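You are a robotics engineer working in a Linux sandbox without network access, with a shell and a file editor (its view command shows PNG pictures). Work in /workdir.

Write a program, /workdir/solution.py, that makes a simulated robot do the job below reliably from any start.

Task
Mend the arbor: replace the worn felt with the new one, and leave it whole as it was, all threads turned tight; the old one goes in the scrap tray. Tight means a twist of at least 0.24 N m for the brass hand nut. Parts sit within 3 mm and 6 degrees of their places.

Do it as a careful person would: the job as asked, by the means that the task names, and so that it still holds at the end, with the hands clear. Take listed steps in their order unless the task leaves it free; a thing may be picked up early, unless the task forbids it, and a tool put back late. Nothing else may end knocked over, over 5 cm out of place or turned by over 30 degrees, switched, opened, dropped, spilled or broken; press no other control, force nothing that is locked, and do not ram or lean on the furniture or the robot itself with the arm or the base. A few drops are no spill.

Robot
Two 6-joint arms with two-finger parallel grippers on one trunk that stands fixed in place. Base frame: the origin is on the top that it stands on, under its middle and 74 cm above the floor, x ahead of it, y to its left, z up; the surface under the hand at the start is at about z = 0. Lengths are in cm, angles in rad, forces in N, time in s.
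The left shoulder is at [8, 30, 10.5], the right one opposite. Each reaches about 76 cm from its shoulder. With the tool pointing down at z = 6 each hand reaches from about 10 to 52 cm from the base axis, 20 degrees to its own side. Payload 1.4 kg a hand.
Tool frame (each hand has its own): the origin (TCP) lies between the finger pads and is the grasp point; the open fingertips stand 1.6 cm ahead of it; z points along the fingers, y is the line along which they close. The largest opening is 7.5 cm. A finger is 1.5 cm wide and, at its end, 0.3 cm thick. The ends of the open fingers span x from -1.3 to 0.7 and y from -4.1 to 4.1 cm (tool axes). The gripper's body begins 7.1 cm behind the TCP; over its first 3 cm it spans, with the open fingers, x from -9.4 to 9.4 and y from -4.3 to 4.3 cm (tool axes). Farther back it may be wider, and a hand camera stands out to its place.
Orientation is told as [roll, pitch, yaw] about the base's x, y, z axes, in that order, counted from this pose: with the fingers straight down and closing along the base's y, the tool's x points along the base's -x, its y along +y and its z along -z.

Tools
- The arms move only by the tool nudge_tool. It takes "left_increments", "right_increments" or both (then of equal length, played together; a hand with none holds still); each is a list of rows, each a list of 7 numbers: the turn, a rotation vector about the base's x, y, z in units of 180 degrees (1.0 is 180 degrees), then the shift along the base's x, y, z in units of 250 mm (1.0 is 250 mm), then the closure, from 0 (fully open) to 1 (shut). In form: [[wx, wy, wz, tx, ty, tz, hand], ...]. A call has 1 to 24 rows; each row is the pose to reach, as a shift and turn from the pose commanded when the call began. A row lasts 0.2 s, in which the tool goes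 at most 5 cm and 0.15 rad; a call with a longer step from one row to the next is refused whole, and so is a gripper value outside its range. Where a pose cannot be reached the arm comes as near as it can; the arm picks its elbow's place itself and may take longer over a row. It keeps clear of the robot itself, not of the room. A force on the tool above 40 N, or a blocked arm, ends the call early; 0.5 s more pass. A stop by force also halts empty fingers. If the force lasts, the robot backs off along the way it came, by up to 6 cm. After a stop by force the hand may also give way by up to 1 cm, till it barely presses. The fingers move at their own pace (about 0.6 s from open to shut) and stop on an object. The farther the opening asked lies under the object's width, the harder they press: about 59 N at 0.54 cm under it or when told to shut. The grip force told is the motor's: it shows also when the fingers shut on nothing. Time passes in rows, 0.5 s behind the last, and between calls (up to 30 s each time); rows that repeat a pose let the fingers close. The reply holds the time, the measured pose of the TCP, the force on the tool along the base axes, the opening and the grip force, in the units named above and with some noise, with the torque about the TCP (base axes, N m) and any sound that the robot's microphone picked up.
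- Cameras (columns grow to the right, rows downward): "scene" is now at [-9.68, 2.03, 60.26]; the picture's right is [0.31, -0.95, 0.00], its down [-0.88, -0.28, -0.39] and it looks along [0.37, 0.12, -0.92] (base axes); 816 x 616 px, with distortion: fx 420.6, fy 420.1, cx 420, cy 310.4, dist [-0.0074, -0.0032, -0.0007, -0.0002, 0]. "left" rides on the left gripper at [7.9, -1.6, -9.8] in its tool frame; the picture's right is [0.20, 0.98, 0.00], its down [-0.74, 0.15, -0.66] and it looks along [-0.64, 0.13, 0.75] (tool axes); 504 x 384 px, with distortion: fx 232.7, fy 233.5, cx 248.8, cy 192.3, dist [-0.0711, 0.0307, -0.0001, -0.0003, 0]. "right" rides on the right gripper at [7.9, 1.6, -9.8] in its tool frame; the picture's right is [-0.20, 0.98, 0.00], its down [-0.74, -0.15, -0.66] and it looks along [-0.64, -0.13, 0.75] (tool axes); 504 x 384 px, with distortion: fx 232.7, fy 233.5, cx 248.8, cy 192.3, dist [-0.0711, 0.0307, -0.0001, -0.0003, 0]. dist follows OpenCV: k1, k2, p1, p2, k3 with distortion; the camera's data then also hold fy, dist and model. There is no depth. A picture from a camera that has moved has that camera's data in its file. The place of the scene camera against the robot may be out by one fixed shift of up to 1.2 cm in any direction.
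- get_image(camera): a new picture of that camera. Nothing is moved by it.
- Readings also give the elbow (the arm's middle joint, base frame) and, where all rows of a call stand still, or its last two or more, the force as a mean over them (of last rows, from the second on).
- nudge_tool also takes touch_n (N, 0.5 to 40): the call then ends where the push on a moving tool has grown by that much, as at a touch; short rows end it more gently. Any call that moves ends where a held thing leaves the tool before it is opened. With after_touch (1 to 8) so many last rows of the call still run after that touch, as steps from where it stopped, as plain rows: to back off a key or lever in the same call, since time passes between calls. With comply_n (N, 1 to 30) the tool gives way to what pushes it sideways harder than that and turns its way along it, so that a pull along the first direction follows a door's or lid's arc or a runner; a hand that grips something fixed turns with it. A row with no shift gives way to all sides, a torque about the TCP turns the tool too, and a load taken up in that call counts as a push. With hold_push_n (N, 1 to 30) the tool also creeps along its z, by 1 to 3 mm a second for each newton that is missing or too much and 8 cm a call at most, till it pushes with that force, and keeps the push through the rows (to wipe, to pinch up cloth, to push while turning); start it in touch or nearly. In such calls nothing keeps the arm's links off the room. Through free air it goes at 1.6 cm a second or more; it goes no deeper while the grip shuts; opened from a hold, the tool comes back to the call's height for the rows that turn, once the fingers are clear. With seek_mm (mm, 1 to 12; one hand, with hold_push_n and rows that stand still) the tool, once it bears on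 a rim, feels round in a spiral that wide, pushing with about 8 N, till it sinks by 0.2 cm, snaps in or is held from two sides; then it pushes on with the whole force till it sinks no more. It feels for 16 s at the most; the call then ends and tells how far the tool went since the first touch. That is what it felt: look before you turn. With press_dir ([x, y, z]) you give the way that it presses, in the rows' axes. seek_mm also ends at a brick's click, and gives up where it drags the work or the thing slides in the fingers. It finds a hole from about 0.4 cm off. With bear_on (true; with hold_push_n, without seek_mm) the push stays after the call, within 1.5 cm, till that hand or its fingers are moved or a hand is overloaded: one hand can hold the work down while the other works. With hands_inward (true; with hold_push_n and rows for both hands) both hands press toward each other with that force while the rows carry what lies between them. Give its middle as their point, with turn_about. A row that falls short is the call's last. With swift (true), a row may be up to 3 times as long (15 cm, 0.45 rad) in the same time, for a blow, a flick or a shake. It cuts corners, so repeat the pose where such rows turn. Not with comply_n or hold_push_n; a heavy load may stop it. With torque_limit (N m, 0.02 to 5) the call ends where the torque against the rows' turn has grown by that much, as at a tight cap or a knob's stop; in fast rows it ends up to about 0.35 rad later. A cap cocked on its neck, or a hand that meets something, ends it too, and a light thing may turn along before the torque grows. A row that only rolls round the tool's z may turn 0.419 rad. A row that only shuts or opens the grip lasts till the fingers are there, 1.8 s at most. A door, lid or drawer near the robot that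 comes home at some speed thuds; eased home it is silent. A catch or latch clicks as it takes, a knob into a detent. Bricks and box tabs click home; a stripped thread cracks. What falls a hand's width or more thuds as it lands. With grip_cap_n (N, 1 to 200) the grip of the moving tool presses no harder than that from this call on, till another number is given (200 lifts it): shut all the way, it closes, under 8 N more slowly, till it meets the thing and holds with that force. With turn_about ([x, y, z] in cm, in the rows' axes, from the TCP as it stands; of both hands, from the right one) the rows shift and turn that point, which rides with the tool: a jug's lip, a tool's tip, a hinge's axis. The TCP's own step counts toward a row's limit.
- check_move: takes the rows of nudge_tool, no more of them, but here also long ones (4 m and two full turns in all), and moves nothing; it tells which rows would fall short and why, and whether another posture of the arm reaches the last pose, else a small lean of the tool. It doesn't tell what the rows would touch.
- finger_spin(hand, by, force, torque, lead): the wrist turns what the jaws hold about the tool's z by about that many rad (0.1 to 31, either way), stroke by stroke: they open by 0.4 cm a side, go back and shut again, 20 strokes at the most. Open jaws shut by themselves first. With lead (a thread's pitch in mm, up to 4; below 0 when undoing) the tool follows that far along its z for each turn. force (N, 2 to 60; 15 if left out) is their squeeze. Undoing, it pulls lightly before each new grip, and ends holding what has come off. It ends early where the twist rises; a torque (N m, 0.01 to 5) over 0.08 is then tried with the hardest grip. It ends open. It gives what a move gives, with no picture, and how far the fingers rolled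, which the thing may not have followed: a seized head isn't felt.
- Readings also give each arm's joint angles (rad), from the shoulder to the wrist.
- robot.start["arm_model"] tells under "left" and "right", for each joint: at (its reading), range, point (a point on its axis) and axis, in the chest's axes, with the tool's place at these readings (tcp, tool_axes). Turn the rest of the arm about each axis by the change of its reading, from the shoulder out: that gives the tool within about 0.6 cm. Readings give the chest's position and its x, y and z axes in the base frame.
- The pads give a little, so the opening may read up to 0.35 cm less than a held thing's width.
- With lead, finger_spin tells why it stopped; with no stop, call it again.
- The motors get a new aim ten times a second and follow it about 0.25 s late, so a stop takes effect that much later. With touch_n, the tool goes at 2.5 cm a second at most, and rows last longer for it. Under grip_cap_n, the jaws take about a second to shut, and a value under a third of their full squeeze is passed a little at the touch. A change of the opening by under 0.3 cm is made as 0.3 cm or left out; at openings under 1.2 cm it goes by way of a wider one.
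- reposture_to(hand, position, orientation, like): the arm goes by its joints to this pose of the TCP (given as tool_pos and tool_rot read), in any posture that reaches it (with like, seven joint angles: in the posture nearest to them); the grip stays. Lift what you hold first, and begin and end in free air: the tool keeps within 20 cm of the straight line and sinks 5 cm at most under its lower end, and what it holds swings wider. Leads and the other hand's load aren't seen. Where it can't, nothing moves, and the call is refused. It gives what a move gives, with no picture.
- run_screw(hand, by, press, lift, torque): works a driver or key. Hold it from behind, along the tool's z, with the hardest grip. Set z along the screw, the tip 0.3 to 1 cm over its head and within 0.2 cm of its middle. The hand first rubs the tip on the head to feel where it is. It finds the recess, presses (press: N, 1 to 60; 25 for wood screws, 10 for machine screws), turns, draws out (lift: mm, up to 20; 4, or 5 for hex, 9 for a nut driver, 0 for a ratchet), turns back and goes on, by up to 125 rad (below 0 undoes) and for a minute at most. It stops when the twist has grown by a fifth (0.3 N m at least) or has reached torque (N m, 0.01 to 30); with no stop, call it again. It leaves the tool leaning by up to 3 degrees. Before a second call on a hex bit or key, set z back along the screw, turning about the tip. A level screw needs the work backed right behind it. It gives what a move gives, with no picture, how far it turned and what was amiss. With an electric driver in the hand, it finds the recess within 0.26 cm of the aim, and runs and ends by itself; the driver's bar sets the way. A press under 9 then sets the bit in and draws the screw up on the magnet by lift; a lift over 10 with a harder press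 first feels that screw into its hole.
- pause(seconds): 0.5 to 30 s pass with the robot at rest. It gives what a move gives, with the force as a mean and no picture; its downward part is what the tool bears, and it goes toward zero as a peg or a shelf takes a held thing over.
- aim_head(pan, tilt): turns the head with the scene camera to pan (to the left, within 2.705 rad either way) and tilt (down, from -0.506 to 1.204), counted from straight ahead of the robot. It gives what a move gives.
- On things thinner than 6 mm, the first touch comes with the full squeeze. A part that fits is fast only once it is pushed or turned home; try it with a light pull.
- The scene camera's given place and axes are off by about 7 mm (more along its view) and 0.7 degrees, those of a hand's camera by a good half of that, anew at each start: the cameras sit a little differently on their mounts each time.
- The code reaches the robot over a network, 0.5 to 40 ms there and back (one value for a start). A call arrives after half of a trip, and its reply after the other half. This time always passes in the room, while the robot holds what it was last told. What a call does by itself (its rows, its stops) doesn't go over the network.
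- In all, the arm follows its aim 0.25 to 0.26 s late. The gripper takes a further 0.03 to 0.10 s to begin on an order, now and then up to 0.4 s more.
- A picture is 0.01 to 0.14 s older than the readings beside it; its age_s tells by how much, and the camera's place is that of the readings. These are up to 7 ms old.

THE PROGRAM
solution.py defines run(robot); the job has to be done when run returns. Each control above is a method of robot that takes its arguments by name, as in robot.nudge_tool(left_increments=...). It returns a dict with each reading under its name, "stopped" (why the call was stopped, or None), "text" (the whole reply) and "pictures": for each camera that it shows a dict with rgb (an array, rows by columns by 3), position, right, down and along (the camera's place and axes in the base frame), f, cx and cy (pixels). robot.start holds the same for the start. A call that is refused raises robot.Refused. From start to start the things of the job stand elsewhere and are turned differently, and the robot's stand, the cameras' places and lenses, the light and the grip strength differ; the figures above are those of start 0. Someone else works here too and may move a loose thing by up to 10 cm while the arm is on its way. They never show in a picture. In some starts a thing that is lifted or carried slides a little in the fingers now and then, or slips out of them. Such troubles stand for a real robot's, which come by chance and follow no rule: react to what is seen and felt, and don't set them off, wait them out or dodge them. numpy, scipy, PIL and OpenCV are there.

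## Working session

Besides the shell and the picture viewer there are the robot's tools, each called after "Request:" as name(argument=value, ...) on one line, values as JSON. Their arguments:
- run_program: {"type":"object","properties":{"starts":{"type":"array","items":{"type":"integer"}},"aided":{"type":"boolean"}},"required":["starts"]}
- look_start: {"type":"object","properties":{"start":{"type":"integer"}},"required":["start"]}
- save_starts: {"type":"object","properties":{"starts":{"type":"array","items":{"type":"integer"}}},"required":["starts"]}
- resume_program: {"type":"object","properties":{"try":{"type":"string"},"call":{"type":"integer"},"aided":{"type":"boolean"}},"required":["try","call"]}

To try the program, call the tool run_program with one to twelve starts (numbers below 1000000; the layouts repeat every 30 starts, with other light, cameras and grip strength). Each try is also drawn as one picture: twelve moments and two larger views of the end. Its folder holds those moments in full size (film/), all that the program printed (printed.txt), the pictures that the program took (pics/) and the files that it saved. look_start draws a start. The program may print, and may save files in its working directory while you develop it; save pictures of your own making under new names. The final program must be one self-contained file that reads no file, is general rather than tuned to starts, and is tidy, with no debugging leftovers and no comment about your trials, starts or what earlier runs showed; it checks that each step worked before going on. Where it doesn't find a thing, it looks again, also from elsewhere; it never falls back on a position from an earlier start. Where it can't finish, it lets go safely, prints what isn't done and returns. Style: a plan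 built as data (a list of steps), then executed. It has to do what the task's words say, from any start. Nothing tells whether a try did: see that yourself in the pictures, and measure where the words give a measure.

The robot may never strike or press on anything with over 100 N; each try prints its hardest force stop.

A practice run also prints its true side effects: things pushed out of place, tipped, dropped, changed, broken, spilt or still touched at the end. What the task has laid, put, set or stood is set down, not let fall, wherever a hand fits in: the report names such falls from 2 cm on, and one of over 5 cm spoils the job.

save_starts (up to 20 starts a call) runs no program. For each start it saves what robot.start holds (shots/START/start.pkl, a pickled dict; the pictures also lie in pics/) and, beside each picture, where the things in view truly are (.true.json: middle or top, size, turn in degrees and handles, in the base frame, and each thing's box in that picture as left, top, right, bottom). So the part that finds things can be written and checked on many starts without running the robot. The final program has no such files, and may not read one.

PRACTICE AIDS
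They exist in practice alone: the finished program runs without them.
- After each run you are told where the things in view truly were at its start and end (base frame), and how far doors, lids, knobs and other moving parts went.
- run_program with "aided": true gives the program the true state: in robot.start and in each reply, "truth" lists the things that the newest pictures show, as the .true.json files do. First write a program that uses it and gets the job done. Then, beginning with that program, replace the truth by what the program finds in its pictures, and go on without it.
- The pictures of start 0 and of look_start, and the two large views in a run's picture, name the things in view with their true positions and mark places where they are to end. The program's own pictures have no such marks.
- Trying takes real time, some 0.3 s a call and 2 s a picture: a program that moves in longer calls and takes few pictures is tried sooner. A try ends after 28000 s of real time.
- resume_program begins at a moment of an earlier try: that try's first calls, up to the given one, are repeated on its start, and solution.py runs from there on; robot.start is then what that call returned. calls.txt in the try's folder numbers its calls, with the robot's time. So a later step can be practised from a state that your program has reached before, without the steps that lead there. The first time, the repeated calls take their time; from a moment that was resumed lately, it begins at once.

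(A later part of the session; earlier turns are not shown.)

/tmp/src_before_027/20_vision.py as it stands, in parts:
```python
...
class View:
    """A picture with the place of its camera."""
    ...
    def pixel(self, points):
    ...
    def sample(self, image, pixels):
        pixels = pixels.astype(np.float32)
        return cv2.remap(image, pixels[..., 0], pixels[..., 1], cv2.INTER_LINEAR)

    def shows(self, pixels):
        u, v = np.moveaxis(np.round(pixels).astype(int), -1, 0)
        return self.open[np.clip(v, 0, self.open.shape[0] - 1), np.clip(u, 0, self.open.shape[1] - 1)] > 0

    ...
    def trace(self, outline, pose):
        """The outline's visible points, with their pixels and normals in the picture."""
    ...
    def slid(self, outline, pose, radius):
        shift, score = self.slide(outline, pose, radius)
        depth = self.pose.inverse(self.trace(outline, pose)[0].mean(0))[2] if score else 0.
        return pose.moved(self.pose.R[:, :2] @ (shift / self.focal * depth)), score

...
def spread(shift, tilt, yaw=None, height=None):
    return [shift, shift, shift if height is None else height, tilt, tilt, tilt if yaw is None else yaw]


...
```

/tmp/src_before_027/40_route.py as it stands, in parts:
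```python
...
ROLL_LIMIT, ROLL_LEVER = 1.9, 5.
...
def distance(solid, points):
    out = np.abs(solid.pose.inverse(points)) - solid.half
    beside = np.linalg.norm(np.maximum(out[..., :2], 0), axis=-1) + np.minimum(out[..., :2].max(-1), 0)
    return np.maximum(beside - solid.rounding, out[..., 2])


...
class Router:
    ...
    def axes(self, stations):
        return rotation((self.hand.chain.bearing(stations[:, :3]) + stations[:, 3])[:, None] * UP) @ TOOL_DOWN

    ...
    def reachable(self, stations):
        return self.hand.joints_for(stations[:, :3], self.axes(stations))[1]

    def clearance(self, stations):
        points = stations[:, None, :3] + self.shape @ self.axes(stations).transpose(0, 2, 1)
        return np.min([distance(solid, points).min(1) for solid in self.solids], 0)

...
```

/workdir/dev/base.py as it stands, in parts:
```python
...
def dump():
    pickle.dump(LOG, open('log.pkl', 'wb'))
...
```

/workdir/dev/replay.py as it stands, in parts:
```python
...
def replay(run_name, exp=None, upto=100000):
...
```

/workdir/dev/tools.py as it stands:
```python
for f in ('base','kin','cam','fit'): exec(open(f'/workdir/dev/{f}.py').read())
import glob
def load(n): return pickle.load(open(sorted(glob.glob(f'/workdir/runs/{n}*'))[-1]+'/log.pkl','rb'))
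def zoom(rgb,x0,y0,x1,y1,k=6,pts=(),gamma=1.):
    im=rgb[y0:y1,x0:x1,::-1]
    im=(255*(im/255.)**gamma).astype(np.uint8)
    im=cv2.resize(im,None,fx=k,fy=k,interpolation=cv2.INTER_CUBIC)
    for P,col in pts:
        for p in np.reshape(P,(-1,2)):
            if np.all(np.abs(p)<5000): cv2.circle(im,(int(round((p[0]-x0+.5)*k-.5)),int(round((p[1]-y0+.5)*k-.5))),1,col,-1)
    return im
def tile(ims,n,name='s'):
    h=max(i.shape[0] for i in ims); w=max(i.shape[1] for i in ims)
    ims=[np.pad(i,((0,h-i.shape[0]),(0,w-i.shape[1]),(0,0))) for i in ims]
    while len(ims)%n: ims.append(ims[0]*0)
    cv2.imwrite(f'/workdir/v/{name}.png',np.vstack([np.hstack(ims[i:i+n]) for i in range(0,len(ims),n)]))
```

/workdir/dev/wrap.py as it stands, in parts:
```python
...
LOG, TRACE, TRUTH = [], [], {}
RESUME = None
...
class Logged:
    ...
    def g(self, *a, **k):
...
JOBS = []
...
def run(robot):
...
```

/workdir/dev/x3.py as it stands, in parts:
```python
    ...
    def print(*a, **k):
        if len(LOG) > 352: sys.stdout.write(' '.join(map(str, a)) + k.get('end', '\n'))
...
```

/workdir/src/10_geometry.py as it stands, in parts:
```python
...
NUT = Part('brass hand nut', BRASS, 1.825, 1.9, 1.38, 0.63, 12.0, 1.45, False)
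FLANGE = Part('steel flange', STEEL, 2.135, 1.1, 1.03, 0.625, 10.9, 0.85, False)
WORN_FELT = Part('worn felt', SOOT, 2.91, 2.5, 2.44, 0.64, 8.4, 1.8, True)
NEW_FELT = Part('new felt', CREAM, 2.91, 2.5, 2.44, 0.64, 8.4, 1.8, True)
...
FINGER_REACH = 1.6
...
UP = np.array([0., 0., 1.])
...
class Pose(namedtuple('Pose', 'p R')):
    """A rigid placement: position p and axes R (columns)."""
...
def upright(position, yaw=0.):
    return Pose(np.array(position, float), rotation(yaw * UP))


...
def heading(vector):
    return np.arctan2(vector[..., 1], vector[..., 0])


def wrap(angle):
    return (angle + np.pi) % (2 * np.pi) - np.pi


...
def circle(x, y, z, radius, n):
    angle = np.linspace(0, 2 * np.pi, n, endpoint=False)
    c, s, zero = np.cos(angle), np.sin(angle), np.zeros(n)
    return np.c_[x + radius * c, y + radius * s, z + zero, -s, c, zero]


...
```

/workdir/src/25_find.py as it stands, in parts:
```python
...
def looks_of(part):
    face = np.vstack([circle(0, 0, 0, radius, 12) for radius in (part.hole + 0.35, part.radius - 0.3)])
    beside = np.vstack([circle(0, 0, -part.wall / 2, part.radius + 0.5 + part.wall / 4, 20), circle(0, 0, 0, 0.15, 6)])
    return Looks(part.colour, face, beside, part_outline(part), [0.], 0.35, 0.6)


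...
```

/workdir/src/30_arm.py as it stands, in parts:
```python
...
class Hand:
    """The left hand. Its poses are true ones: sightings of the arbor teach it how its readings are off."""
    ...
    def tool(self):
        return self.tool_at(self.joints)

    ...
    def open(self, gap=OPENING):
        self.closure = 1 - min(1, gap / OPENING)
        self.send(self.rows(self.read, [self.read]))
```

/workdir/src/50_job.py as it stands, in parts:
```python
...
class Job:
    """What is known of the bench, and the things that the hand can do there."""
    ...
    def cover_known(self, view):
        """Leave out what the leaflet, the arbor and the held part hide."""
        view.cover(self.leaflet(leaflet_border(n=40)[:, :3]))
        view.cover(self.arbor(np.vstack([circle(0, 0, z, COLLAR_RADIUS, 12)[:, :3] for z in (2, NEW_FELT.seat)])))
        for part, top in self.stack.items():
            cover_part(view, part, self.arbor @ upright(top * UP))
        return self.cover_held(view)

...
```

```bash
cd /workdir; cat src/20_vision.py; cat dev/replay.py
```

```text
# ---------------------------------------------------------------- seeing

Fit = namedtuple('Fit', 'pose support count')
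GAMMA = 2.


def camera_pose(picture):
    axes = np.array([picture['right'], picture['down'], picture['along']], float).T
    return Pose(np.array(picture['position'], float), square_up(axes))


class View:
    """A picture with the place of its camera."""

    def __init__(self, picture, pose=None, mat=None):
        self.picture, self.rgb, self.mat = picture, np.ascontiguousarray(picture['rgb']), mat
        self.pose = camera_pose(picture) if pose is None else pose
        self.focal = np.array([picture['f'], picture.get('fy', picture['f'])], float)
        self.centre = np.array([picture['cx'], picture['cy']], float)
        self.dist = np.array(picture.get('dist', np.zeros(5)), float)
        self.open = np.zeros(self.rgb.shape[:2], np.uint8)
        self.open[3:-3, 3:-3] = 1

    def from_pose(self, pose):
        other = copy(self)
        other.pose = pose
        return other

    def pixel(self, points):
        local = (np.asarray(points, float) - self.pose.p) @ self.pose.R
        x, y = (np.clip(local[..., i] / np.maximum(local[..., 2], 1e-3), -2.5, 2.5) for i in (0, 1))
        k1, k2, p1, p2, k3 = self.dist
        r2 = np.minimum(x * x + y * y, 2.5)
        scale = 1 + r2 * (k1 + r2 * (k2 + r2 * k3))
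        return self.centre + self.focal * np.stack([x * scale + 2 * p1 * x * y + p2 * (r2 + 2 * x * x),
                                                    y * scale + p1 * (r2 + 2 * y * y) + 2 * p2 * x * y], -1)

    def sample(self, image, pixels):
        pixels = pixels.astype(np.float32)
        return cv2.remap(image, pixels[..., 0], pixels[..., 1], cv2.INTER_LINEAR)

    def shows(self, pixels):
        u, v = np.moveaxis(np.round(pixels).astype(int), -1, 0)
        return self.open[np.clip(v, 0, self.open.shape[0] - 1), np.clip(u, 0, self.open.shape[1] - 1)] > 0

    def cover(self, points, margin=2, convex=True):
        """Leave out what the body with these corners hides."""
        corners = np.round(self.pixel(points[self.pose.inverse(points)[:, 2] > 0.5])).astype(np.int32)
        if len(corners) > 2:
            corners = cv2.convexHull(corners) if convex else corners
            cv2.fillPoly(self.open, [corners], 0)
            cv2.polylines(self.open, [corners], True, 0, 2 * margin + 1)

    @cached_property
    def tint(self):
        """Log brightness, red against green, and blue against green."""
        red, green, blue = cv2.split(np.log(cv2.GaussianBlur(self.rgb.astype(np.float32), (0, 0), 0.7) + 4))
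        return np.dstack([(red + green + blue) / 3, red - green, blue - green])

    def commonest_tint(self, points):
        pixels = self.pixel(points)
        tints = self.sample(self.tint, pixels[self.shows(pixels)][:, None])[:, 0]
        alike = np.abs(tints[::7, None, 1:] - tints[:, 1:]).max(2) < 0.03
        return np.median(tints[alike[alike.sum(1).argmax()]], 0)

    def likeness(self, colour):
        return np.exp(-0.5 * (((self.tint - self.mat - colour.tint) / colour.tolerance) ** 4).sum(2)).astype(np.float32)

    def share(self, likeness, points):
        """The mean likeness over each row of points, of which half at least should be in sight."""
        pixels = self.pixel(points)
        seen = self.shows(pixels)
        return (self.sample(likeness, pixels) * seen).sum(1) / np.maximum(seen.sum(1), points.shape[1] / 2)

    @cached_property
    def gradient(self):
        light = (self.rgb.astype(np.float32) / 255) ** GAMMA
        red, green, blue = cv2.split(cv2.GaussianBlur(light, (0, 0), 0.6))
        grey = (red + green + blue) / 3
        channels = np.dstack([grey, 1.5 * (red - green), 1.5 * (blue - (red + green) / 2)])
        level = 8 * GAMMA * (cv2.GaussianBlur(grey, (0, 0), 9) + 0.02)[..., None]
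        return [cv2.Sobel(channels, cv2.CV_32F, dx, 1 - dx) / level for dx in (1, 0)]

    def edge_strength(self, pixels, normals):
        gx, gy = (self.sample(g, pixels) for g in self.gradient)
        nx, ny = normals.T[:, :, None, None].astype(np.float32)
        return np.maximum(np.linalg.norm(gx * nx + gy * ny, axis=2) - 0.7 * np.linalg.norm(gy * nx - gx * ny, axis=2), 0)

    def trace(self, outline, pose):
        """The outline's visible points, with their pixels and normals in the picture."""
        edges = outline(pose.inverse(self.pose.p))
        points = pose(edges[:, :3])
        pixels = self.pixel(points)
        along = self.pixel(points + 0.01 * edges[:, 3:] @ pose.R.T) - pixels
        along /= np.linalg.norm(along, axis=1, keepdims=True) + 1e-12
        seen = self.shows(pixels)
        return points[seen], pixels[seen], np.c_[-along[:, 1], along[:, 0]][seen]

    def nearest_edges(self, pixels, normals, reach):
        """For each point: how far along its normal the likeliest edge lies, and how clear that edge is."""
        steps = np.arange(-reach, reach + 0.01, 0.5)
        across = pixels[:, None] + steps[None, :, None] * normals[:, None]
        aside = np.c_[-normals[:, 1], normals[:, 0]][:, None]
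        edge = sum(self.edge_strength(across + k * aside, normals) for k in (-1, 0, 1)) / 3
        inner = edge[:, 1:-1]
        score = ((inner >= edge[:, :-2]) & (inner > edge[:, 2:])) * np.sqrt(inner) * np.exp(-1.4 * (steps[1:-1] / reach) ** 2)
        best, rows = score.argmax(1) + 1, np.arange(len(pixels))
        a, b, c = (edge[rows, best + k] for k in (-1, 0, 1))
        offset = steps[best] + 0.25 * np.clip((a - c) / np.minimum(a - 2 * b + c, -1e-9), -1, 1)
        return offset, (score.max(1) > 0) * np.clip((b - 0.012) / 0.03, 0, 1)

    def slide(self, outline, pose, radius):
        """The shift of the outline in the picture that suits the edges best, and its score."""
        _, pixels, normals = self.trace(outline, pose)
        if len(pixels) < 12:
            return np.zeros(2), 0.
        span = np.arange(-radius, radius + 1.)
        shifts = np.stack(np.meshgrid(span, span), -1).reshape(-1, 2)
        score = np.minimum(self.edge_strength(pixels[:, None] + shifts, normals), 0.06).mean(0) / 0.06
        return shifts[score.argmax()], score.max()

    def slid(self, outline, pose, radius):
        shift, score = self.slide(outline, pose, radius)
        depth = self.pose.inverse(self.trace(outline, pose)[0].mean(0))[2] if score else 0.
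        return pose.moved(self.pose.R[:, :2] @ (shift / self.focal * depth)), score

    def jacobian(self, points, pivot):
        """Change of the points' pixels with a shift and a turn about the pivot."""
        moves = [np.broadcast_to(axis, points.shape) for axis in np.eye(3)] + [np.cross(axis, points - pivot) for axis in np.eye(3)]
        return np.stack([(self.pixel(points + 1e-4 * move) - self.pixel(points)) / 1e-4 for move in moves], -1)

    def fit(self, outline, expected, spread, start=None, pivot=None, reaches=(4, 3, 2, 2)):
        """Lay an outline on the picture's edges; spread is how far its shift and turn may be from the expected."""
        pivot = expected.p if pivot is None else pivot
        pose = expected if start is None else start
        prior = np.diag(1 / np.asarray(spread, float) ** 2)
        for reach in reaches:
            points, pixels, normals = self.trace(outline, pose)
            if len(points) < 12:
                return Fit(pose, 0., len(points))
            offset, clear = self.nearest_edges(pixels, normals, reach)
            hub = (pose @ expected.inverse)(pivot)
            astray = np.r_[hub - pivot, expected.way_to(pose)[1]]
            slope = np.einsum('ni,nij->nj', normals, self.jacobian(points, hub))
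            step = np.zeros(6)
            for width in (reach, reach / 2, reach / 3, reach / 4):
                weighted = slope.T * clear / (1 + ((offset - slope @ step) / width) ** 2) ** 2
                step = np.linalg.solve(weighted @ slope + prior, weighted @ offset - prior @ astray)
            pose = pose.moved(step[:3], step[3:], hub)
        return Fit(pose, float(np.mean((clear > 0.3) & (np.abs(offset - slope @ step) < 0.9))), len(points))


def spread(shift, tilt, yaw=None, height=None):
    return [shift, shift, shift if height is None else height, tilt, tilt, tilt if yaw is None else yaw]


def fit_arbor_afresh(view, stack, expected):
    """Find the arbor's plate and its top separately, then fit the whole."""
    plate, top = arbor_outline(stack, high=2), arbor_outline(stack, low=8)
    tries = [(view.slide(plate, pose, 14), pose) for pose in (expected.moved(0, turn * UP) for turn in np.linspace(-0.15, 0.15, 7))]
    (plate_shift, _), pose = max(tries, key=lambda found: found[0][1])
    hub = pose([0, 0, SPINDLE_TOP])
    slopes, shifts = [], []
    for outline, shift in ((plate, plate_shift), (top, view.slide(top, pose, 30)[0])):
        points = view.trace(outline, pose)[0][::6]
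        slopes.append(view.jacobian(points, hub).reshape(-1, 6))
        shifts.append(np.tile(shift, len(points)))
    slope, shift = np.vstack(slopes), np.concatenate(shifts)
    loose = spread(1., 0.08)
    step = np.linalg.solve(slope.T @ slope / 9 + np.diag(1 / np.square(loose)), slope.T @ shift / 9)
    return view.fit(arbor_outline(stack), pose, loose, pose.moved(step[:3], step[3:], hub), hub, (6, 5, 4, 3, 2, 2))


def cover_hand(view, tool, gap):
    for side in (-1, 1):
        corner = np.vstack([FINGER_EDGE, [[0.6, 2.7, -7], [-8, 0, -7]]])
        view.cover(tool((corner + [0, gap / 2, 0]) * [1, side, 1]), convex=False)
    view.cover(tool([[x, y, z] for x in (-9, 1) for y in (-6.4, 6.4) for z in (-6.2, -9)]))


def cover_part(view, part, pose):
    view.cover(pose(np.vstack([circle(0, 0, z, part.radius, 24)[:, :3] for z in (0, -part.wall)])))


def fit_camera_mount(picture, told, gap):
    """The hand camera's place on the tool, from where the fingers show in its picture."""
    view, fingers, tool = View(picture, told), finger_outline(gap), upright([0, 0, 0])
    guesses = [view.slid(fingers, tool.moved(depth * told.R[:, 2]), 24) for depth in np.linspace(-1.8, 1.8, 13)]
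    guesses.sort(key=lambda guess: -guess[1])
    fits = [view.fit(fingers, tool, spread(0.4, 0.006), guess, told.p, (6, 4, 3, 2, 2)) for guess, _ in guesses[:3]]
    best = max(fits, key=lambda fit: fit.support)
    return best._replace(pose=best.pose.inverse @ told)
# usage: exec, then replay('010_start2'[, experiment]) ; fills SHOWN/TRACE
import glob,sys
def replay(run_name, exp=None, upto=100000):
    G=globals()
    files=sorted(glob.glob('/workdir/src/[1-5]*.py'))+[f'/workdir/dev/{exp}.py'] if exp else sorted(glob.glob('/workdir/src/*.py'))
    for f in files+['/workdir/dev/wrap.py']: exec(compile(open(f).read(),f,'exec'),G)
    G['KEEP']=True; G['RESUME']=(sorted(glob.glob(f'/workdir/runs/{run_name}*'))[0]+'/log.pkl',upto)
    class End(BaseException): pass
    class R:
        start=None; Refused=type('Refused',(Exception,),{})
        def __getattr__(s,n): raise End()
    try: G['run'](R())
    except End: pass
_s=open('/workdir/dev/tools.py').read(); exec(_s[_s.index('def zoom'):])
def overlay(entry,k=3,box=None,gamma=.7):
    n,v,o,f=entry; _,px,_=v.trace(o,f.pose)
    if box is None:
        if len(px)==0: px=np.array([[250,190.]])
        lo=np.maximum(px.min(0)-25,0).astype(int); hi=(px.max(0)+25).astype(int); box=(*lo,*hi)
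    im=zoom(v.rgb,*box,k,[(px,(0,0,255))],gamma)
    cv2.putText(im,'%d %.2f'%(n,f.support),(2,12),0,.45,(0,255,255)); return im
```

```bash
cd /workdir; cat dev/tools.py | sed -n '/def zoom/,$p'; cat > /tmp/a.py <<'E'
import pickle,cv2,numpy as np
L=pickle.load(open('/workdir/runs/036_start2/log.pkl','rb')); M=pickle.load(open('/workdir/runs/036_start5/log.pkl','rb'))
ims=[L[k][2]['pictures']['left']['rgb'] for k in (108,114,167,172)]
ks=[k for k,(n,kw,r) in enumerate(M) if n=='get_image' and kw['camera']=='left']
print(ks[-14:])
ims+=[M[k][2]['pictures']['left']['rgb'] for k in ks[-4:-2]]
cv2.imwrite('/workdir/v/a.png',np.vstack([np.hstack(ims[:3]),np.hstack(ims[3:])])[...,::-1])
E
python3 /tmp/a.py; grep -n -B14 -A8 'TROUBLE' runs/036_start5/trace.txt | head -40 | cut -c1-190; grep -n -A8 'set_down' runs/036_start5/trace.txt | cut -c1-150 | grep -E 'set_down|find|pic'
```

```text
def zoom(rgb,x0,y0,x1,y1,k=6,pts=(),gamma=1.):
    im=rgb[y0:y1,x0:x1,::-1]
    im=(255*(im/255.)**gamma).astype(np.uint8)
    im=cv2.resize(im,None,fx=k,fy=k,interpolation=cv2.INTER_CUBIC)
    for P,col in pts:
        for p in np.reshape(P,(-1,2)):
            if np.all(np.abs(p)<5000): cv2.circle(im,(int(round((p[0]-x0+.5)*k-.5)),int(round((p[1]-y0+.5)*k-.5))),1,col,-1)
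    return im
def tile(ims,n,name='s'):
    h=max(i.shape[0] for i in ims); w=max(i.shape[1] for i in ims)
    ims=[np.pad(i,((0,h-i.shape[0]),(0,w-i.shape[1]),(0,0))) for i in ims]
    while len(ims)%n: ims.append(ims[0]*0)
    cv2.imwrite(f'/workdir/v/{name}.png',np.vstack([np.hstack(ims[i:i+n]) for i in range(0,len(ims),n)]))
[179, 181, 184, 188, 190, 193, 197, 199, 202, 206, 208, 211, 215, 217]
288- #164 t289 n3 d [-0.03  0.06  3.96] w0.00 -> [18.44  5.74 14.32] yaw-1.012 F [-0.9, 3.8, -3.1] Mz 0.01 gap 7.07
289-  #165 pic left [('new f', [19.0, 7.0, 9.7], 0)]
290-  arbor [-0.08  0.07  0.03] tilt[ 0.3 -0.1] [(0.92, 145)] tool [18.7   8.53 14.11]
291- gauge 10.94 (0.95, 64) of 3
292- #166 t290 n2 d [-0.02  0.04  2.69] w0.00 -> [18.38  5.84 17.12] yaw-1.013 F [-2.7, 4.5, -3.3] Mz 0.02 gap 7.07
293-pick_up steel flange
294-  #167 t291 n1 d [0. 0. 0.] w0.00 -> [18.45  5.75 17.15] yaw-1.012 F [0.0, -0.1, 0.0] Mz 0.03 gap 7.49
295- travel [ 6.44 14.81  7.5  -1.71]
296-   #169 t296 n18 d [-13.7    5.78  -9.2 ] w-2.21 -> [ 4.81 11.49  8.06] yaw3.054 F [-0.1, -5.3, 2.2] Mz 0.01 gap 7.49
297-   #170 pic left
298-   find STEEL [ 6.41 14.75  0.88] tilt[0.1 0.1] [(0.73, 121)]
299-   #171 t299 n15 d [-0.02  0.06 -4.64] w0.00 -> [ 4.71 11.56  3.35] yaw3.051 F [-0.2, -0.4, 1.2] Mz 0.01 gap 7.49
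300-   #172 pic left
301-   find STEEL None [(0.56, 120)]
302:   TROUBLE in steer the steel flange is not where it should be [(0.73, 121), (0.56, 120)]
303-recover .
304-  #173 t300 n1 d [0. 0. 0.] w0.00 -> [ 4.72 11.57  3.35] yaw3.051 F [-0.5, -0.2, 0.1] Mz -0.02 gap 7.49
305-  #174 t302 n5 d [0.03 0.09 4.6 ] w-0.00 -> [ 4.78 11.78  7.82] yaw3.051 F [0.7, 1.2, -1.1] Mz -0.04 gap 7.49
306- #175 pic left
307- find STEEL [ 6.41 14.8   0.91] tilt[0.1 0. ] [(0.71, 121), (0.13, 54), (0.0, 42), (0.16, 122)]
308-pick_up steel flange
309-  #176 t303 n1 d [0. 0. 0.] w0.00 -> [ 4.78 11.77  7.82] yaw3.050 F [0.6, -0.6, -1.5] Mz -0.06 gap 7.49
310- travel [ 6.41 14.8   7.5  -1.71]
311-   #178 t304 n1 d [-0.06 -0.25  0.13] w-0.00 -> [ 4.75 11.48  8.08] yaw3.051 F [-0.6, 1.0, -0.6] Mz -0.04 gap 7.49
312-   #179 pic left
313-   find STEEL [ 6.46 14.81  0.89] tilt[0.1 0. ] [(0.71, 121)]
314-   #180 t307 n15 d [ 0.06  0.15 -4.66] w0.00 -> [ 4.77 11.64  3.38] yaw3.053 F [0.1, -0.2, 0.0] Mz 0.01 gap 7.49
315-   #181 pic left
316-   find STEEL None [(0.52, 120)]
317:   TROUBLE in steer the steel flange is not where it should be [(0.71, 121), (0.52, 120)]
318-recover .
319-  #182 t308 n1 d [0. 0. 0.] w0.00 -> [ 4.77 11.64  3.38] yaw3.053 F [-0.7, 0.1, 0.3] Mz 0.01 gap 7.49
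320-  #183 t310 n5 d [0.03 0.08 4.57] w-0.00 -> [ 4.84 11.76  7.82] yaw3.053 F [0.3, 0.2, -2.6] Mz -0.05 gap 7.49
321- #184 pic left
322- find STEEL [ 6.43 14.79  0.91] tilt[0.1 0.1] [(0.69, 121), (0.32, 38), (0.28, 57), (0.15, 122)]
323-pick_up steel flange
324-  #185 t311 n1 d [0. 0. 0.] w0.00 -> [ 4.85 11.75  7.82] yaw3.053 F [0.3, 0.2, -0.8] Mz -0.03 gap 7.49
325- travel [ 6.43 14.79  7.5  -1.71]
326-   #187 t312 n1 d [-0.11 -0.24  0.13] w-0.00 -> [ 4.72 11.48  8.04] yaw3.049 F [1.3, -1.0, -3.5] Mz 0.04 gap 7.49
327-   #188 pic left
184:set_down [17. 21.  0.]
189-  #107 pic left [('brass', [17.4, 19.6, 1.0], 0)]
190-  find BRASS [17.11 21.05  1.47] tilt[-0.1  0. ] [(0.85, 119)]
212:set_down [ 6.5 15.   0. ]
217-  #124 pic left [('steel', [6.6, 13.5, 0.6], 0)]
218-  find STEEL [ 6.44 14.81  0.89] tilt[0.1 0.1] [(0.69, 121)]
243:set_down [14.34 -8.76  0.4 ]
248-  #142 pic left [('worn ', [15.2, -10.0, 1.7], 0)]
249-  find SOOT [14.48 -8.83  3.56] tilt[0.  0.2] [(0.93, 117)]
250-pick_up new felt
```

View /workdir/v/a.png

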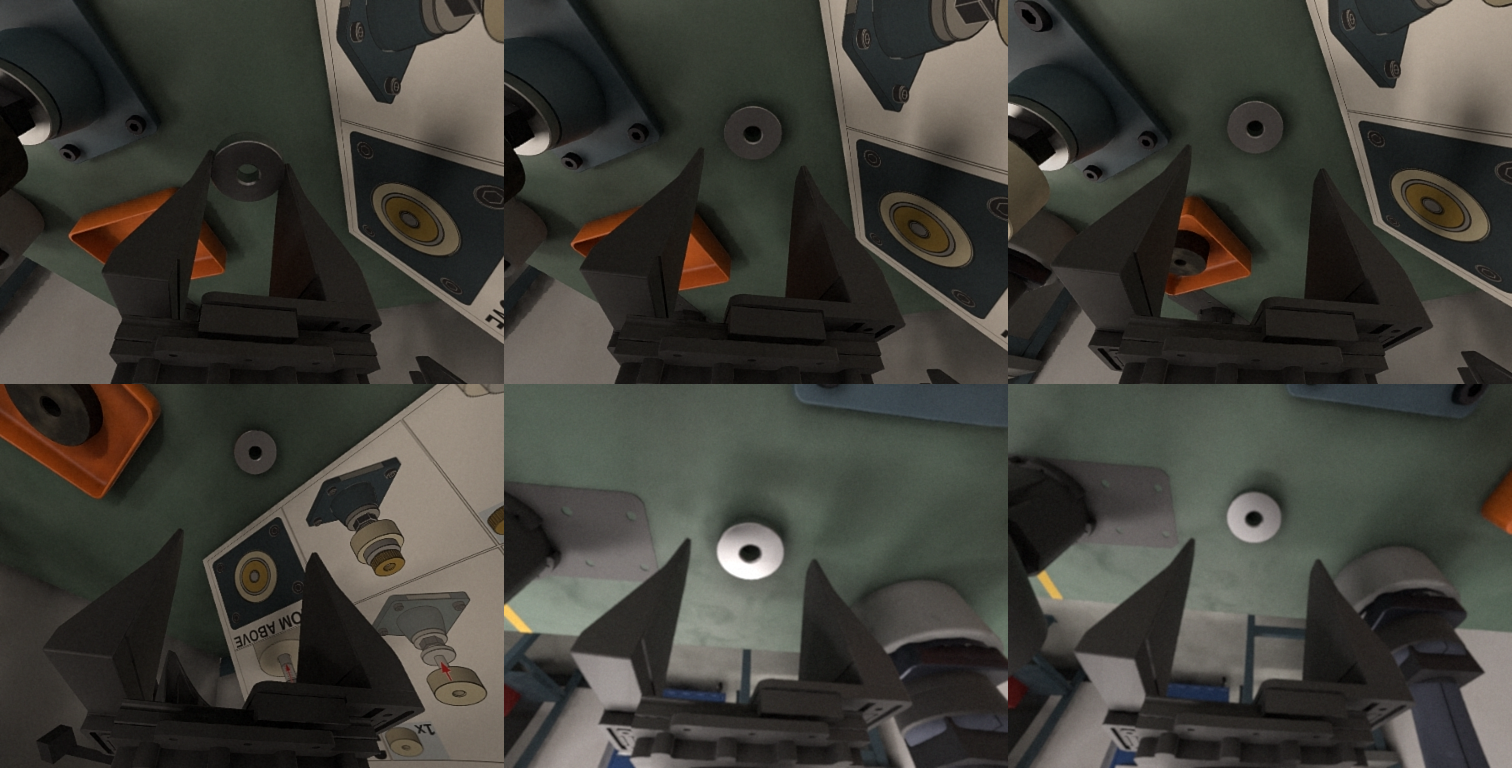

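```bash
cd /workdir; ls runs | tr '\n' ' '; cat > dev/gather.py <<'E'
# gather views + truth from aided runs -> /tmp/views/RUN.pkl
import sys,os,pickle,glob
exec(open('/workdir/dev/replay.py').read())
name=sys.argv[1]
import numpy as np
files=sorted(glob.glob('/workdir/src/*.py'))
G=globals()
for f in files+['/workdir/dev/wrap.py']: exec(compile(open(f).read(),f,'exec'),G)
KEEP=True; RESUME=(f'/workdir/runs/{name}/log.pkl',100000)
OUT=[]
def note(view,cam):
    job=JOBS[0]
    if view.mat is None or job.arbor is None or job.bare_mat is None: return
    v=copy(view); v.open=view.open.copy(); job.cover_known(v)
    tr={t['name']:t for t in LOG[-1][2].get('truth',[])}
    OUT.append(dict(n=len(LOG)-1,cam=cam,picture=v.picture,pose=tuple(v.pose),mat=v.mat,open=np.packbits(v.open),truth=tr,arbor=tuple(job.arbor),held=job.held and job.held.name,loose={p.name:x for p,x in job.loose.items()}))
_look=Hand.look
def look(self):
    v=_look(self); note(v,'left'); return v
Hand.look=look
_ov=Job.overview
def ov(self):
    v=_ov(self); note(v,'scene'); return v
Job.overview=ov
class End(BaseException): pass
class R:
    start=None; Refused=type('Refused',(Exception,),{})
    def __getattr__(s,n): raise End()
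try: run(R())
except End: pass
os.makedirs('/tmp/views',exist_ok=True)
pickle.dump(OUT,open(f'/tmp/views/{name}.pkl','wb')); print(name,len(OUT))
E
df -h /tmp /workdir | tail -2; ls -d runs/036* runs/027* | xargs -n1 basename | xargs -P2 -n1 python3 dev/gather.py 2>&1 | grep -E '^0[23]'
```

```text
003_start2 004_start2 005_start2 006_start2 007_start2 008_start3 009_start1 009_start11 009_start15 009_start27 009_start3 009_start6 010_start2 011_start2 012_start2 013_start2 014_start2 015_start2 016_start2 017_start2 018_start2 019_start2 020_start2 021_start2 022_start2 023_start2 024_start2 025_start2 026_start0 026_start1 026_start3 026_start4 026_start5 026_start6 027_start0 027_start1 027_start10 027_start3 027_start4 027_start7 027_start8 027_start9 028_start4 029_start4 030_start4 031_start4 032_start4 033_start11 033_start12 033_start13 033_start15 033_start16 033_start17 034_start11 034_start12 034_start15 034_start16 034_start18 034_start19 035_start11 035_start12 035_start15 035_start16 035_start18 035_start19 035_start20 035_start21 036_start11 036_start12 036_start13 036_start14 036_start15 036_start16 036_start17 036_start18 036_start19 036_start2 036_start5 036_start6 /dev/vda        252G  5.4G   76G   7% /
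/dev/vda        252G  5.4G   76G   7% /
027_start0 78
027_start1 78
027_start10 73
027_start3 76
027_start4 74
027_start7 74
027_start9 80
027_start8 73
036_start11 83
036_start12 78
036_start13 33
036_start14 78
036_start15 81
036_start16 86
036_start18 89
036_start17 33
036_start19 34
036_start2 65
036_start5 57
036_start6 81
```

```bash
cd /workdir; cat > dev/vset.py <<'E'
import glob,pickle,sys,numpy as np
for f in sorted(glob.glob('/workdir/src/*.py')): exec(compile(open(f).read(),f,'exec'))
np.set_printoptions(precision=2,suppress=True,linewidth=200)
PARTS={p.name:p for p in (NUT,FLANGE,WORN_FELT,NEW_FELT)}
def cases(pattern='*'):
    for f in sorted(glob.glob(f'/tmp/views/{pattern}.pkl')):
        for d in pickle.load(open(f,'rb')):
            v=View(d['picture'],Pose(*d['pose']),d['mat']); v.open=np.unpackbits(d['open'])[:v.open.size].reshape(v.open.shape)
            T=Pose(*d['arbor'])
            yaw=(heading(T.R[:,0])+np.pi/2)%np.pi-np.pi/2
            to_mine=upright(T.p,yaw)@upright([-19,-7,0])
            lying={}
            for name,part in PARTS.items():
                t=d['truth'].get(name)
                if t and t['centre'][2]<part.height/2+.6 and name!=d['held']: lying[part]=to_mine(np.array(t['centre'])+[0,0,part.height/2])
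            yield f.split('/')[-1][:-4],d,v,lying
_s=open('/workdir/dev/tools.py').read(); exec(_s[_s.index('def zoom'):])
E
cat > /tmp/b.py <<'E'
exec(open('/workdir/dev/vset.py').read())
rows=[]
for run_,d,v,lying in cases():
    for part,top in lying.items():
        L=looks_of(part); g=upright(top)
        if v.shows(v.pixel(g(circle(0,0,0,part.radius+.6,16)[:,:3]))).mean()<1: continue
        fit=v.fit(L.outline,g,spread(.7,.01,.15,.3),v.slid(L.outline,g,20 if d['cam']=='left' else 8)[0],reaches=(5,4,3,2,2))
        px=v.pixel(fit.pose(L.inside[:,:3])); t=np.median(v.sample(v.tint,px[:,None])[:,0],0)
        px=v.pixel(fit.pose(circle(0,0,-part.height,part.radius+1.8,24)[:,:3])); px=px[v.shows(px)]
        loc=np.median(v.sample(v.tint,px[:,None])[:,0],0) if len(px) else t*0
        rows.append((run_,d['n'],d['cam'],part.name,fit.support,fit.count,np.linalg.norm(fit.pose.p-top),np.linalg.norm(v.pose.p-top),t-v.mat,loc-v.mat,t))
pickle.dump(rows,open('/tmp/rows.pkl','wb'))
for cam in ('left','scene'):
  for name in PARTS:
    R=[r for r in rows if r[2]==cam and r[3]==name]
    if not R: continue
    print(cam,name,len(R),'support',np.percentile([r[4] for r in R],[0,2,10,50]),'err',np.percentile([r[6] for r in R],[50,90,100]))
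    print('  tint',*[np.percentile([r[8][i] for r in R],[0,2,10,50,90,98,100]) for i in range(3)],sep='\n     ')
E
python3 /tmp/b.py
```

```text
left brass hand nut 123 support [0.68 0.72 0.85 0.92] err [0.4  0.63 1.04]
  tint
     [-0.65 -0.55 -0.37 -0.15  0.13  0.26  0.34]
     [0.34 0.34 0.35 0.37 0.38 0.39 0.39]
     [-0.7  -0.68 -0.65 -0.59 -0.54 -0.49 -0.4 ]
left steel flange 117 support [0.47 0.51 0.66 0.82] err [0.4  0.66 0.99]
  tint
     [-0.36 -0.35 -0.25  0.05  0.72  0.94  1.01]
     [0.15 0.16 0.16 0.18 0.19 0.2  0.21]
     [0.1  0.1  0.11 0.12 0.12 0.15 0.15]
left worn felt 123 support [0.87 0.89 0.91 0.94] err [0.14 0.56 0.97]
  tint
     [-0.82 -0.79 -0.68 -0.5  -0.39 -0.33 -0.2 ]
     [0.21 0.22 0.22 0.23 0.24 0.24 0.24]
     [-0.02 -0.02 -0.01 -0.    0.01  0.01  0.02]
left new felt 127 support [0.82 0.83 0.85 0.92] err [0.19 0.4  0.85]
  tint
     [0.38 0.51 0.56 0.81 0.91 0.96 0.99]
     [0.17 0.17 0.18 0.21 0.22 0.22 0.22]
     [-0.03 -0.02 -0.02 -0.01  0.03  0.08  0.09]
scene brass hand nut 6 support [0.79 0.79 0.79 0.82] err [0.22 0.22 0.22]
  tint
     [0.54 0.55 0.55 0.55 0.57 0.58 0.59]
     [0.3 0.3 0.3 0.3 0.3 0.3 0.3]
     [-0.47 -0.47 -0.47 -0.46 -0.46 -0.46 -0.46]
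scene steel flange 6 support [0.49 0.49 0.49 0.49] err [0.16 0.16 0.17]
  tint
     [-0.47 -0.47 -0.46 -0.45 -0.42 -0.41 -0.4 ]
     [0.15 0.15 0.15 0.16 0.16 0.16 0.16]
     [0.1 0.1 0.1 0.1 0.1 0.1 0.1]
scene worn felt 5 support [0.9  0.9  0.91 0.92] err [0.2  0.21 0.21]
  tint
     [-0.57 -0.57 -0.56 -0.54 -0.54 -0.54 -0.54]
     [0.21 0.21 0.21 0.21 0.22 0.22 0.22]
     [0. 0. 0. 0. 0. 0. 0.]
scene new felt 1 support [0.98 0.98 0.98 0.98] err [0.18 0.18 0.18]
  tint
     [0.88 0.88 0.88 0.88 0.88 0.88 0.88]
     [0.18 0.18 0.18 0.18 0.18 0.18 0.18]
     [0. 0. 0. 0. 0. 0. 0.]
```

```bash
cd /workdir; cat > /tmp/c.py <<'E'
exec(open('/workdir/dev/vset.py').read())
ims=[]
for run_,d,v,lying in cases('036_start2'):
    if d['n'] in (114,167,172,118):
        im=(255*(v.rgb[...,::-1]/255.)**.7).astype(np.uint8); im[v.open==0]//=3; im[v.open==0,2]+=40; ims.append(cv2.resize(im,(504,384)))
for run_,d,v,lying in cases('036_start5'):
    if d['n'] in (170,172):
        part=FLANGE; L=looks_of(part); g=upright(lying[part])
        fit=v.fit(L.outline,g,spread(.7,.01,.15,.3),v.slid(L.outline,g,20)[0],reaches=(5,4,3,2,2))
        px=v.trace(L.outline,fit.pose)[1]; c=px.mean(0).astype(int); print(fit.pose.p,fit.support)
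        ims.append(zoom(v.rgb,c[0]-50,c[1]-38,c[0]+50,c[1]+38,5,[(px,(0,0,255))]))
tile(ims,3,'a')
E
python3 /tmp/c.py
```

```text
[ 6.42 14.75  0.89] 0.7272727272727273
[ 6.33 14.83  1.04] 0.5583333333333333
```

View /workdir/v/a.png

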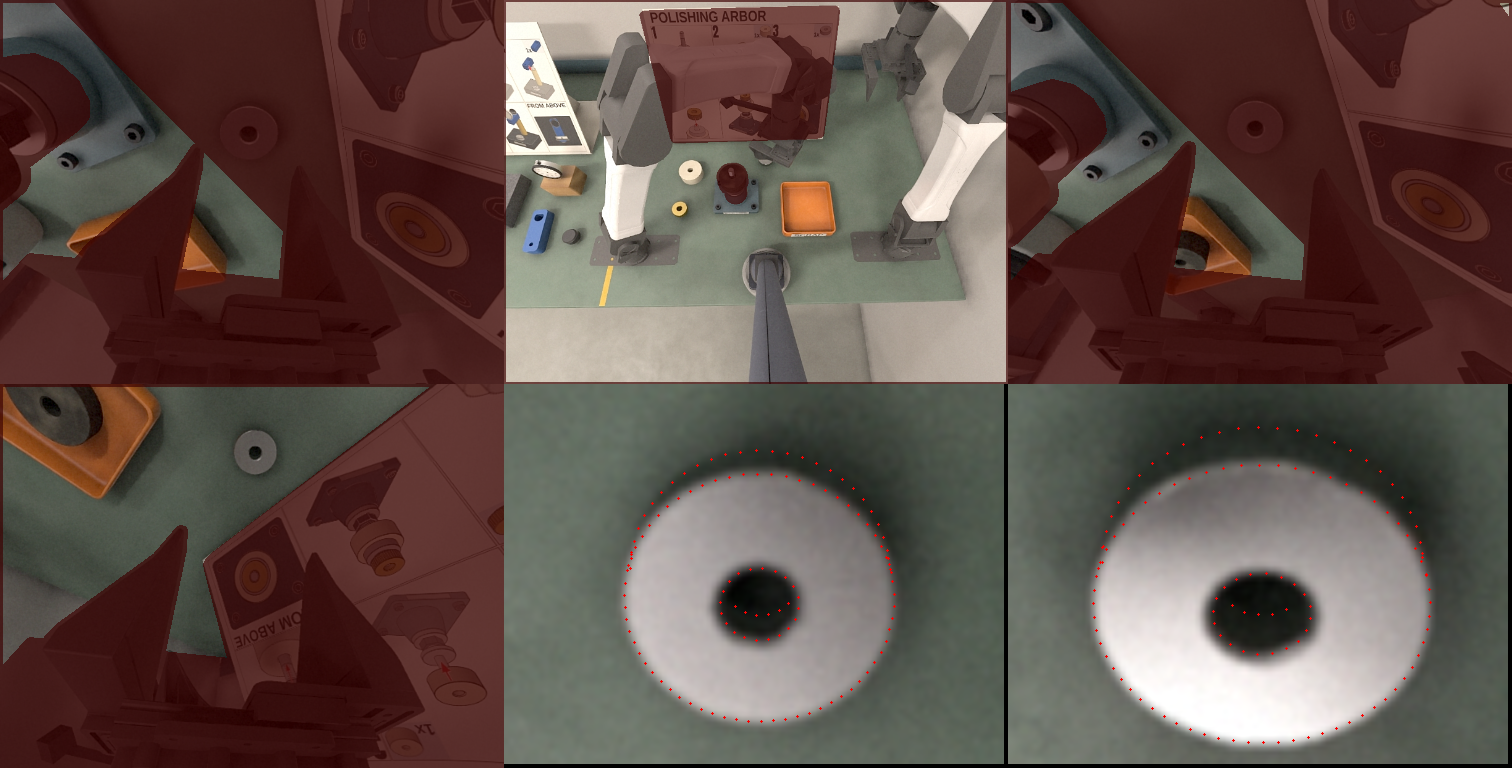

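```bash
cd /workdir; cat > /tmp/d.py <<'E'
import sys
exec(open('/workdir/dev/replay.py').read())
replay(sys.argv[1])
job=JOBS[0]; hand=job.hand
print({p.name:x for p,x in job.loose.items()}, job.arbor.p, job.leaflet.p, hand.chain.points[0], 'tool',hand.tool.p)
print(hand.chain.low,hand.chain.high, np.degrees(hand.joint_offsets), hand.base_offset)
part=NEW_FELT
router=job.router(without=part)
rolls=np.linspace(-ROLL_LIMIT,ROLL_LIMIT,21)
for depth in (1.8,.8):
    st=np.array([[*job.loose[part]+(FINGER_REACH-depth)*UP,r] for r in rolls])
    above=st.copy(); above[:,2]=7.5
    pts=st[:,None,:3]+router.shape@router.axes(st).transpose(0,2,1)
    D=np.array([distance(s,pts).min(1) for s in router.solids])
    print('low',router.clearance(st).round(1)); print('which',D.argmin(0)); print('above',router.clearance(above).round(1)); print(router.reachable(st)*1,router.reachable(above)*1)
print([l for l in TRACE if 'check' in l and 'short' in l][-3:])
E
for s in 13 19 17; do echo == $s; python3 /tmp/d.py 036_start$s | grep -v '^put\|^Not\|^calls'; done
```

```text
== 13
{'new felt': array([10.52,  7.44,  2.62]), 'brass hand nut': array([20.09, 19.56,  1.61]), 'steel flange': array([ 2.01, 15.11,  0.91]), 'worn felt': array([ 14.92, -11.21,   3.42])} [18.59  6.02  0.  ] [30.69  2.75  0.  ] [ 6.   30.    6.41] tool [ 15.06 -11.06   7.61]
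[-2.58 -1.54  0.03 -1.54  0.03 -2.06] [3.02 2.06 3.05 1.54 3.11 2.06] [ 0.37 -0.51  0.83  1.11  2.68 -1.69] [ 0.02 -1.66 -0.01]
low [-1.2 -1.9 -0.8 -0.4 -0.  -0.4 -1.  -2.  -1.2 -0.6 -0.8 -0.8 -2.  -1.6 -1.3 -0.8 -0.2  0.1 -1.4 -1.9 -2. ]
which [3 4 4 3 4 3 4 4 3 3 1 1 1 1 1 1 2 1 4 4 1]
above [-1.1 -1.9 -0.8 -0.2 -0.  -0.3 -1.  -2.  -0.8  0.5  0.4 -0.1 -0.6 -0.2 -0.7  0.5  0.5  0.5 -1.4 -1.9 -1.4]
[1 1 1 1 1 1 1 1 1 1 1 1 1 1 1 1 1 1 1 1 1] [1 1 1 1 1 1 1 1 1 1 1 1 1 1 1 1 1 1 1 1 1]
low [-1.1 -1.9 -0.8 -0.2 -0.  -0.3 -1.  -2.  -0.8 -0.6 -0.6 -0.8 -1.1 -1.  -1.  -0.6 -0.2  0.1 -1.4 -1.9 -1.4]
which [4 4 4 4 4 4 4 4 4 3 1 1 1 1 1 2 2 2 4 4 4]
above [-1.1 -1.9 -0.8 -0.2 -0.  -0.3 -1.  -2.  -0.8  0.5  0.4 -0.1 -0.6 -0.2 -0.7  0.5  0.5  0.5 -1.4 -1.9 -1.4]
[1 1 1 1 1 1 1 1 1 1 1 1 1 1 1 1 1 1 1 1 1] [1 1 1 1 1 1 1 1 1 1 1 1 1 1 1 1 1 1 1 1 1]
[]
== 19
{'new felt': array([2.67, 9.33, 2.12]), 'brass hand nut': array([13.38, 20.08,  1.43]), 'steel flange': array([23.14, 24.13,  0.55]), 'worn felt': array([ 15.36, -11.22,   3.5 ])} [19.11  5.6   0.  ] [24.9  -2.87  0.  ] [ 6.01 29.99  6.4 ] tool [ 15.67 -11.37   7.65]
[-2.58 -1.54  0.03 -1.54  0.03 -2.06] [3.02 2.06 3.05 1.54 3.11 2.06] [-0.02 -0.78  0.89 -0.73  4.93 -2.68] [-0.51 -2.5  -0.  ]
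low [-1.6 -1.6 -1.6 -2.1 -2.5 -2.7 -3.1 -2.8 -3.5 -2.7 -2.5 -3.1 -2.5 -3.3 -2.7 -2.3 -2.1 -1.4 -1.7 -1.5 -1. ]
which [3 3 3 3 3 3 4 4 4 4 4 4 4 4 3 3 3 3 3 3 3]
above [-0.3 -0.3 -0.4 -0.8 -1.6 -2.7 -3.1 -2.8 -3.5 -2.7 -2.5 -3.1 -2.5 -3.3 -2.4 -1.3 -0.6 -0.4 -0.3 -0.3  0. ]
[1 1 1 1 1 1 1 1 1 1 1 1 1 1 1 1 1 1 1 1 1] [1 1 1 1 1 1 1 1 1 1 1 1 1 1 1 1 1 1 1 1 1]
low [-1.1 -1.1 -1.2 -1.6 -2.4 -2.7 -3.1 -2.8 -3.5 -2.7 -2.5 -3.1 -2.5 -3.3 -2.4 -2.3 -1.4 -1.1 -1.1 -1.1 -1. ]
which [3 3 3 3 3 4 4 4 4 4 4 4 4 4 3 3 3 3 3 3 3]
above [-0.3 -0.3 -0.4 -0.8 -1.6 -2.7 -3.1 -2.8 -3.5 -2.7 -2.5 -3.1 -2.5 -3.3 -2.4 -1.3 -0.6 -0.4 -0.3 -0.3  0. ]
[1 1 1 1 1 1 1 1 1 1 1 1 1 1 1 1 1 1 1 1 1] [1 1 1 1 1 1 1 1 1 1 1 1 1 1 1 1 1 1 1 1 1]
[]
== 17
{'new felt': array([22.48, 28.23,  2.44]), 'brass hand nut': array([17.07, 19.57,  1.51]), 'steel flange': array([ 6.41, 13.54,  0.93]), 'worn felt': array([ 15.16, -11.53,   3.38])} [19.    5.58  0.  ] [28.52 -5.67  0.  ] [ 6.01 30.    6.4 ] tool [ 15.01 -11.39   7.54]
[-2.58 -1.54  0.03 -1.54  0.03 -2.06] [3.02 2.06 3.05 1.54 3.11 2.06] [-0.98 -0.16  0.68  0.63  0.14  0.55] [-0.08 -1.6  -0.02]
low [ 2.9  1.8  2.2  3.1  3.   3.   1.7  0.  -0.8 -0.5 -0.2  0.2  1.5  3.3  5.3  5.4  4.6  4.2  3.6  2.1  2.2]
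which [ 6  6  6  6 11 11  5  5  5  5  5  5  5  5  5  5  5  5  6  6  6]
above [ 3.3  3.4  2.4  3.1  4.1  3.7  1.7  0.  -0.8 -0.5 -0.2  0.2  1.5  3.3  5.3  5.4  4.6  4.2  4.2  4.1  2.9]
[1 1 1 1 1 1 1 1 1 1 1 1 1 1 1 1 1 1 1 1 1] [1 1 1 1 1 1 1 1 1 1 1 1 1 1 1 1 1 1 1 1 1]
low [ 3.3  2.   2.2  3.1  3.   3.   1.7  0.  -0.8 -0.5 -0.2  0.2  1.5  3.3  5.3  5.4  4.6  4.2  4.1  2.5  2.2]
which [ 6  6  6  6 11 11  5  5  5  5  5  5  5  5  5  5  5  5  6  6  6]
above [ 3.3  3.4  2.4  3.1  4.1  3.7  1.7  0.  -0.8 -0.5 -0.2  0.2  1.5  3.3  5.3  5.4  4.6  4.2  4.2  4.1  2.9]
[1 1 1 1 1 1 1 1 1 1 1 1 1 1 1 1 1 1 1 1 1] [1 1 1 1 1 1 1 1 1 1 1 1 1 1 1 1 1 1 1 1 1]
[]
```

```bash
cd /workdir; python3 -c "
import cv2,numpy as np
ims=[cv2.imread(f'shots/{s}/pics/000_scene.png') for s in (13,19)]
print([i is None for i in ims])
cv2.imwrite('v/a.png',np.hstack(ims))" || ls shots/13 shots/13/pics
```

```text
[False, False]
```

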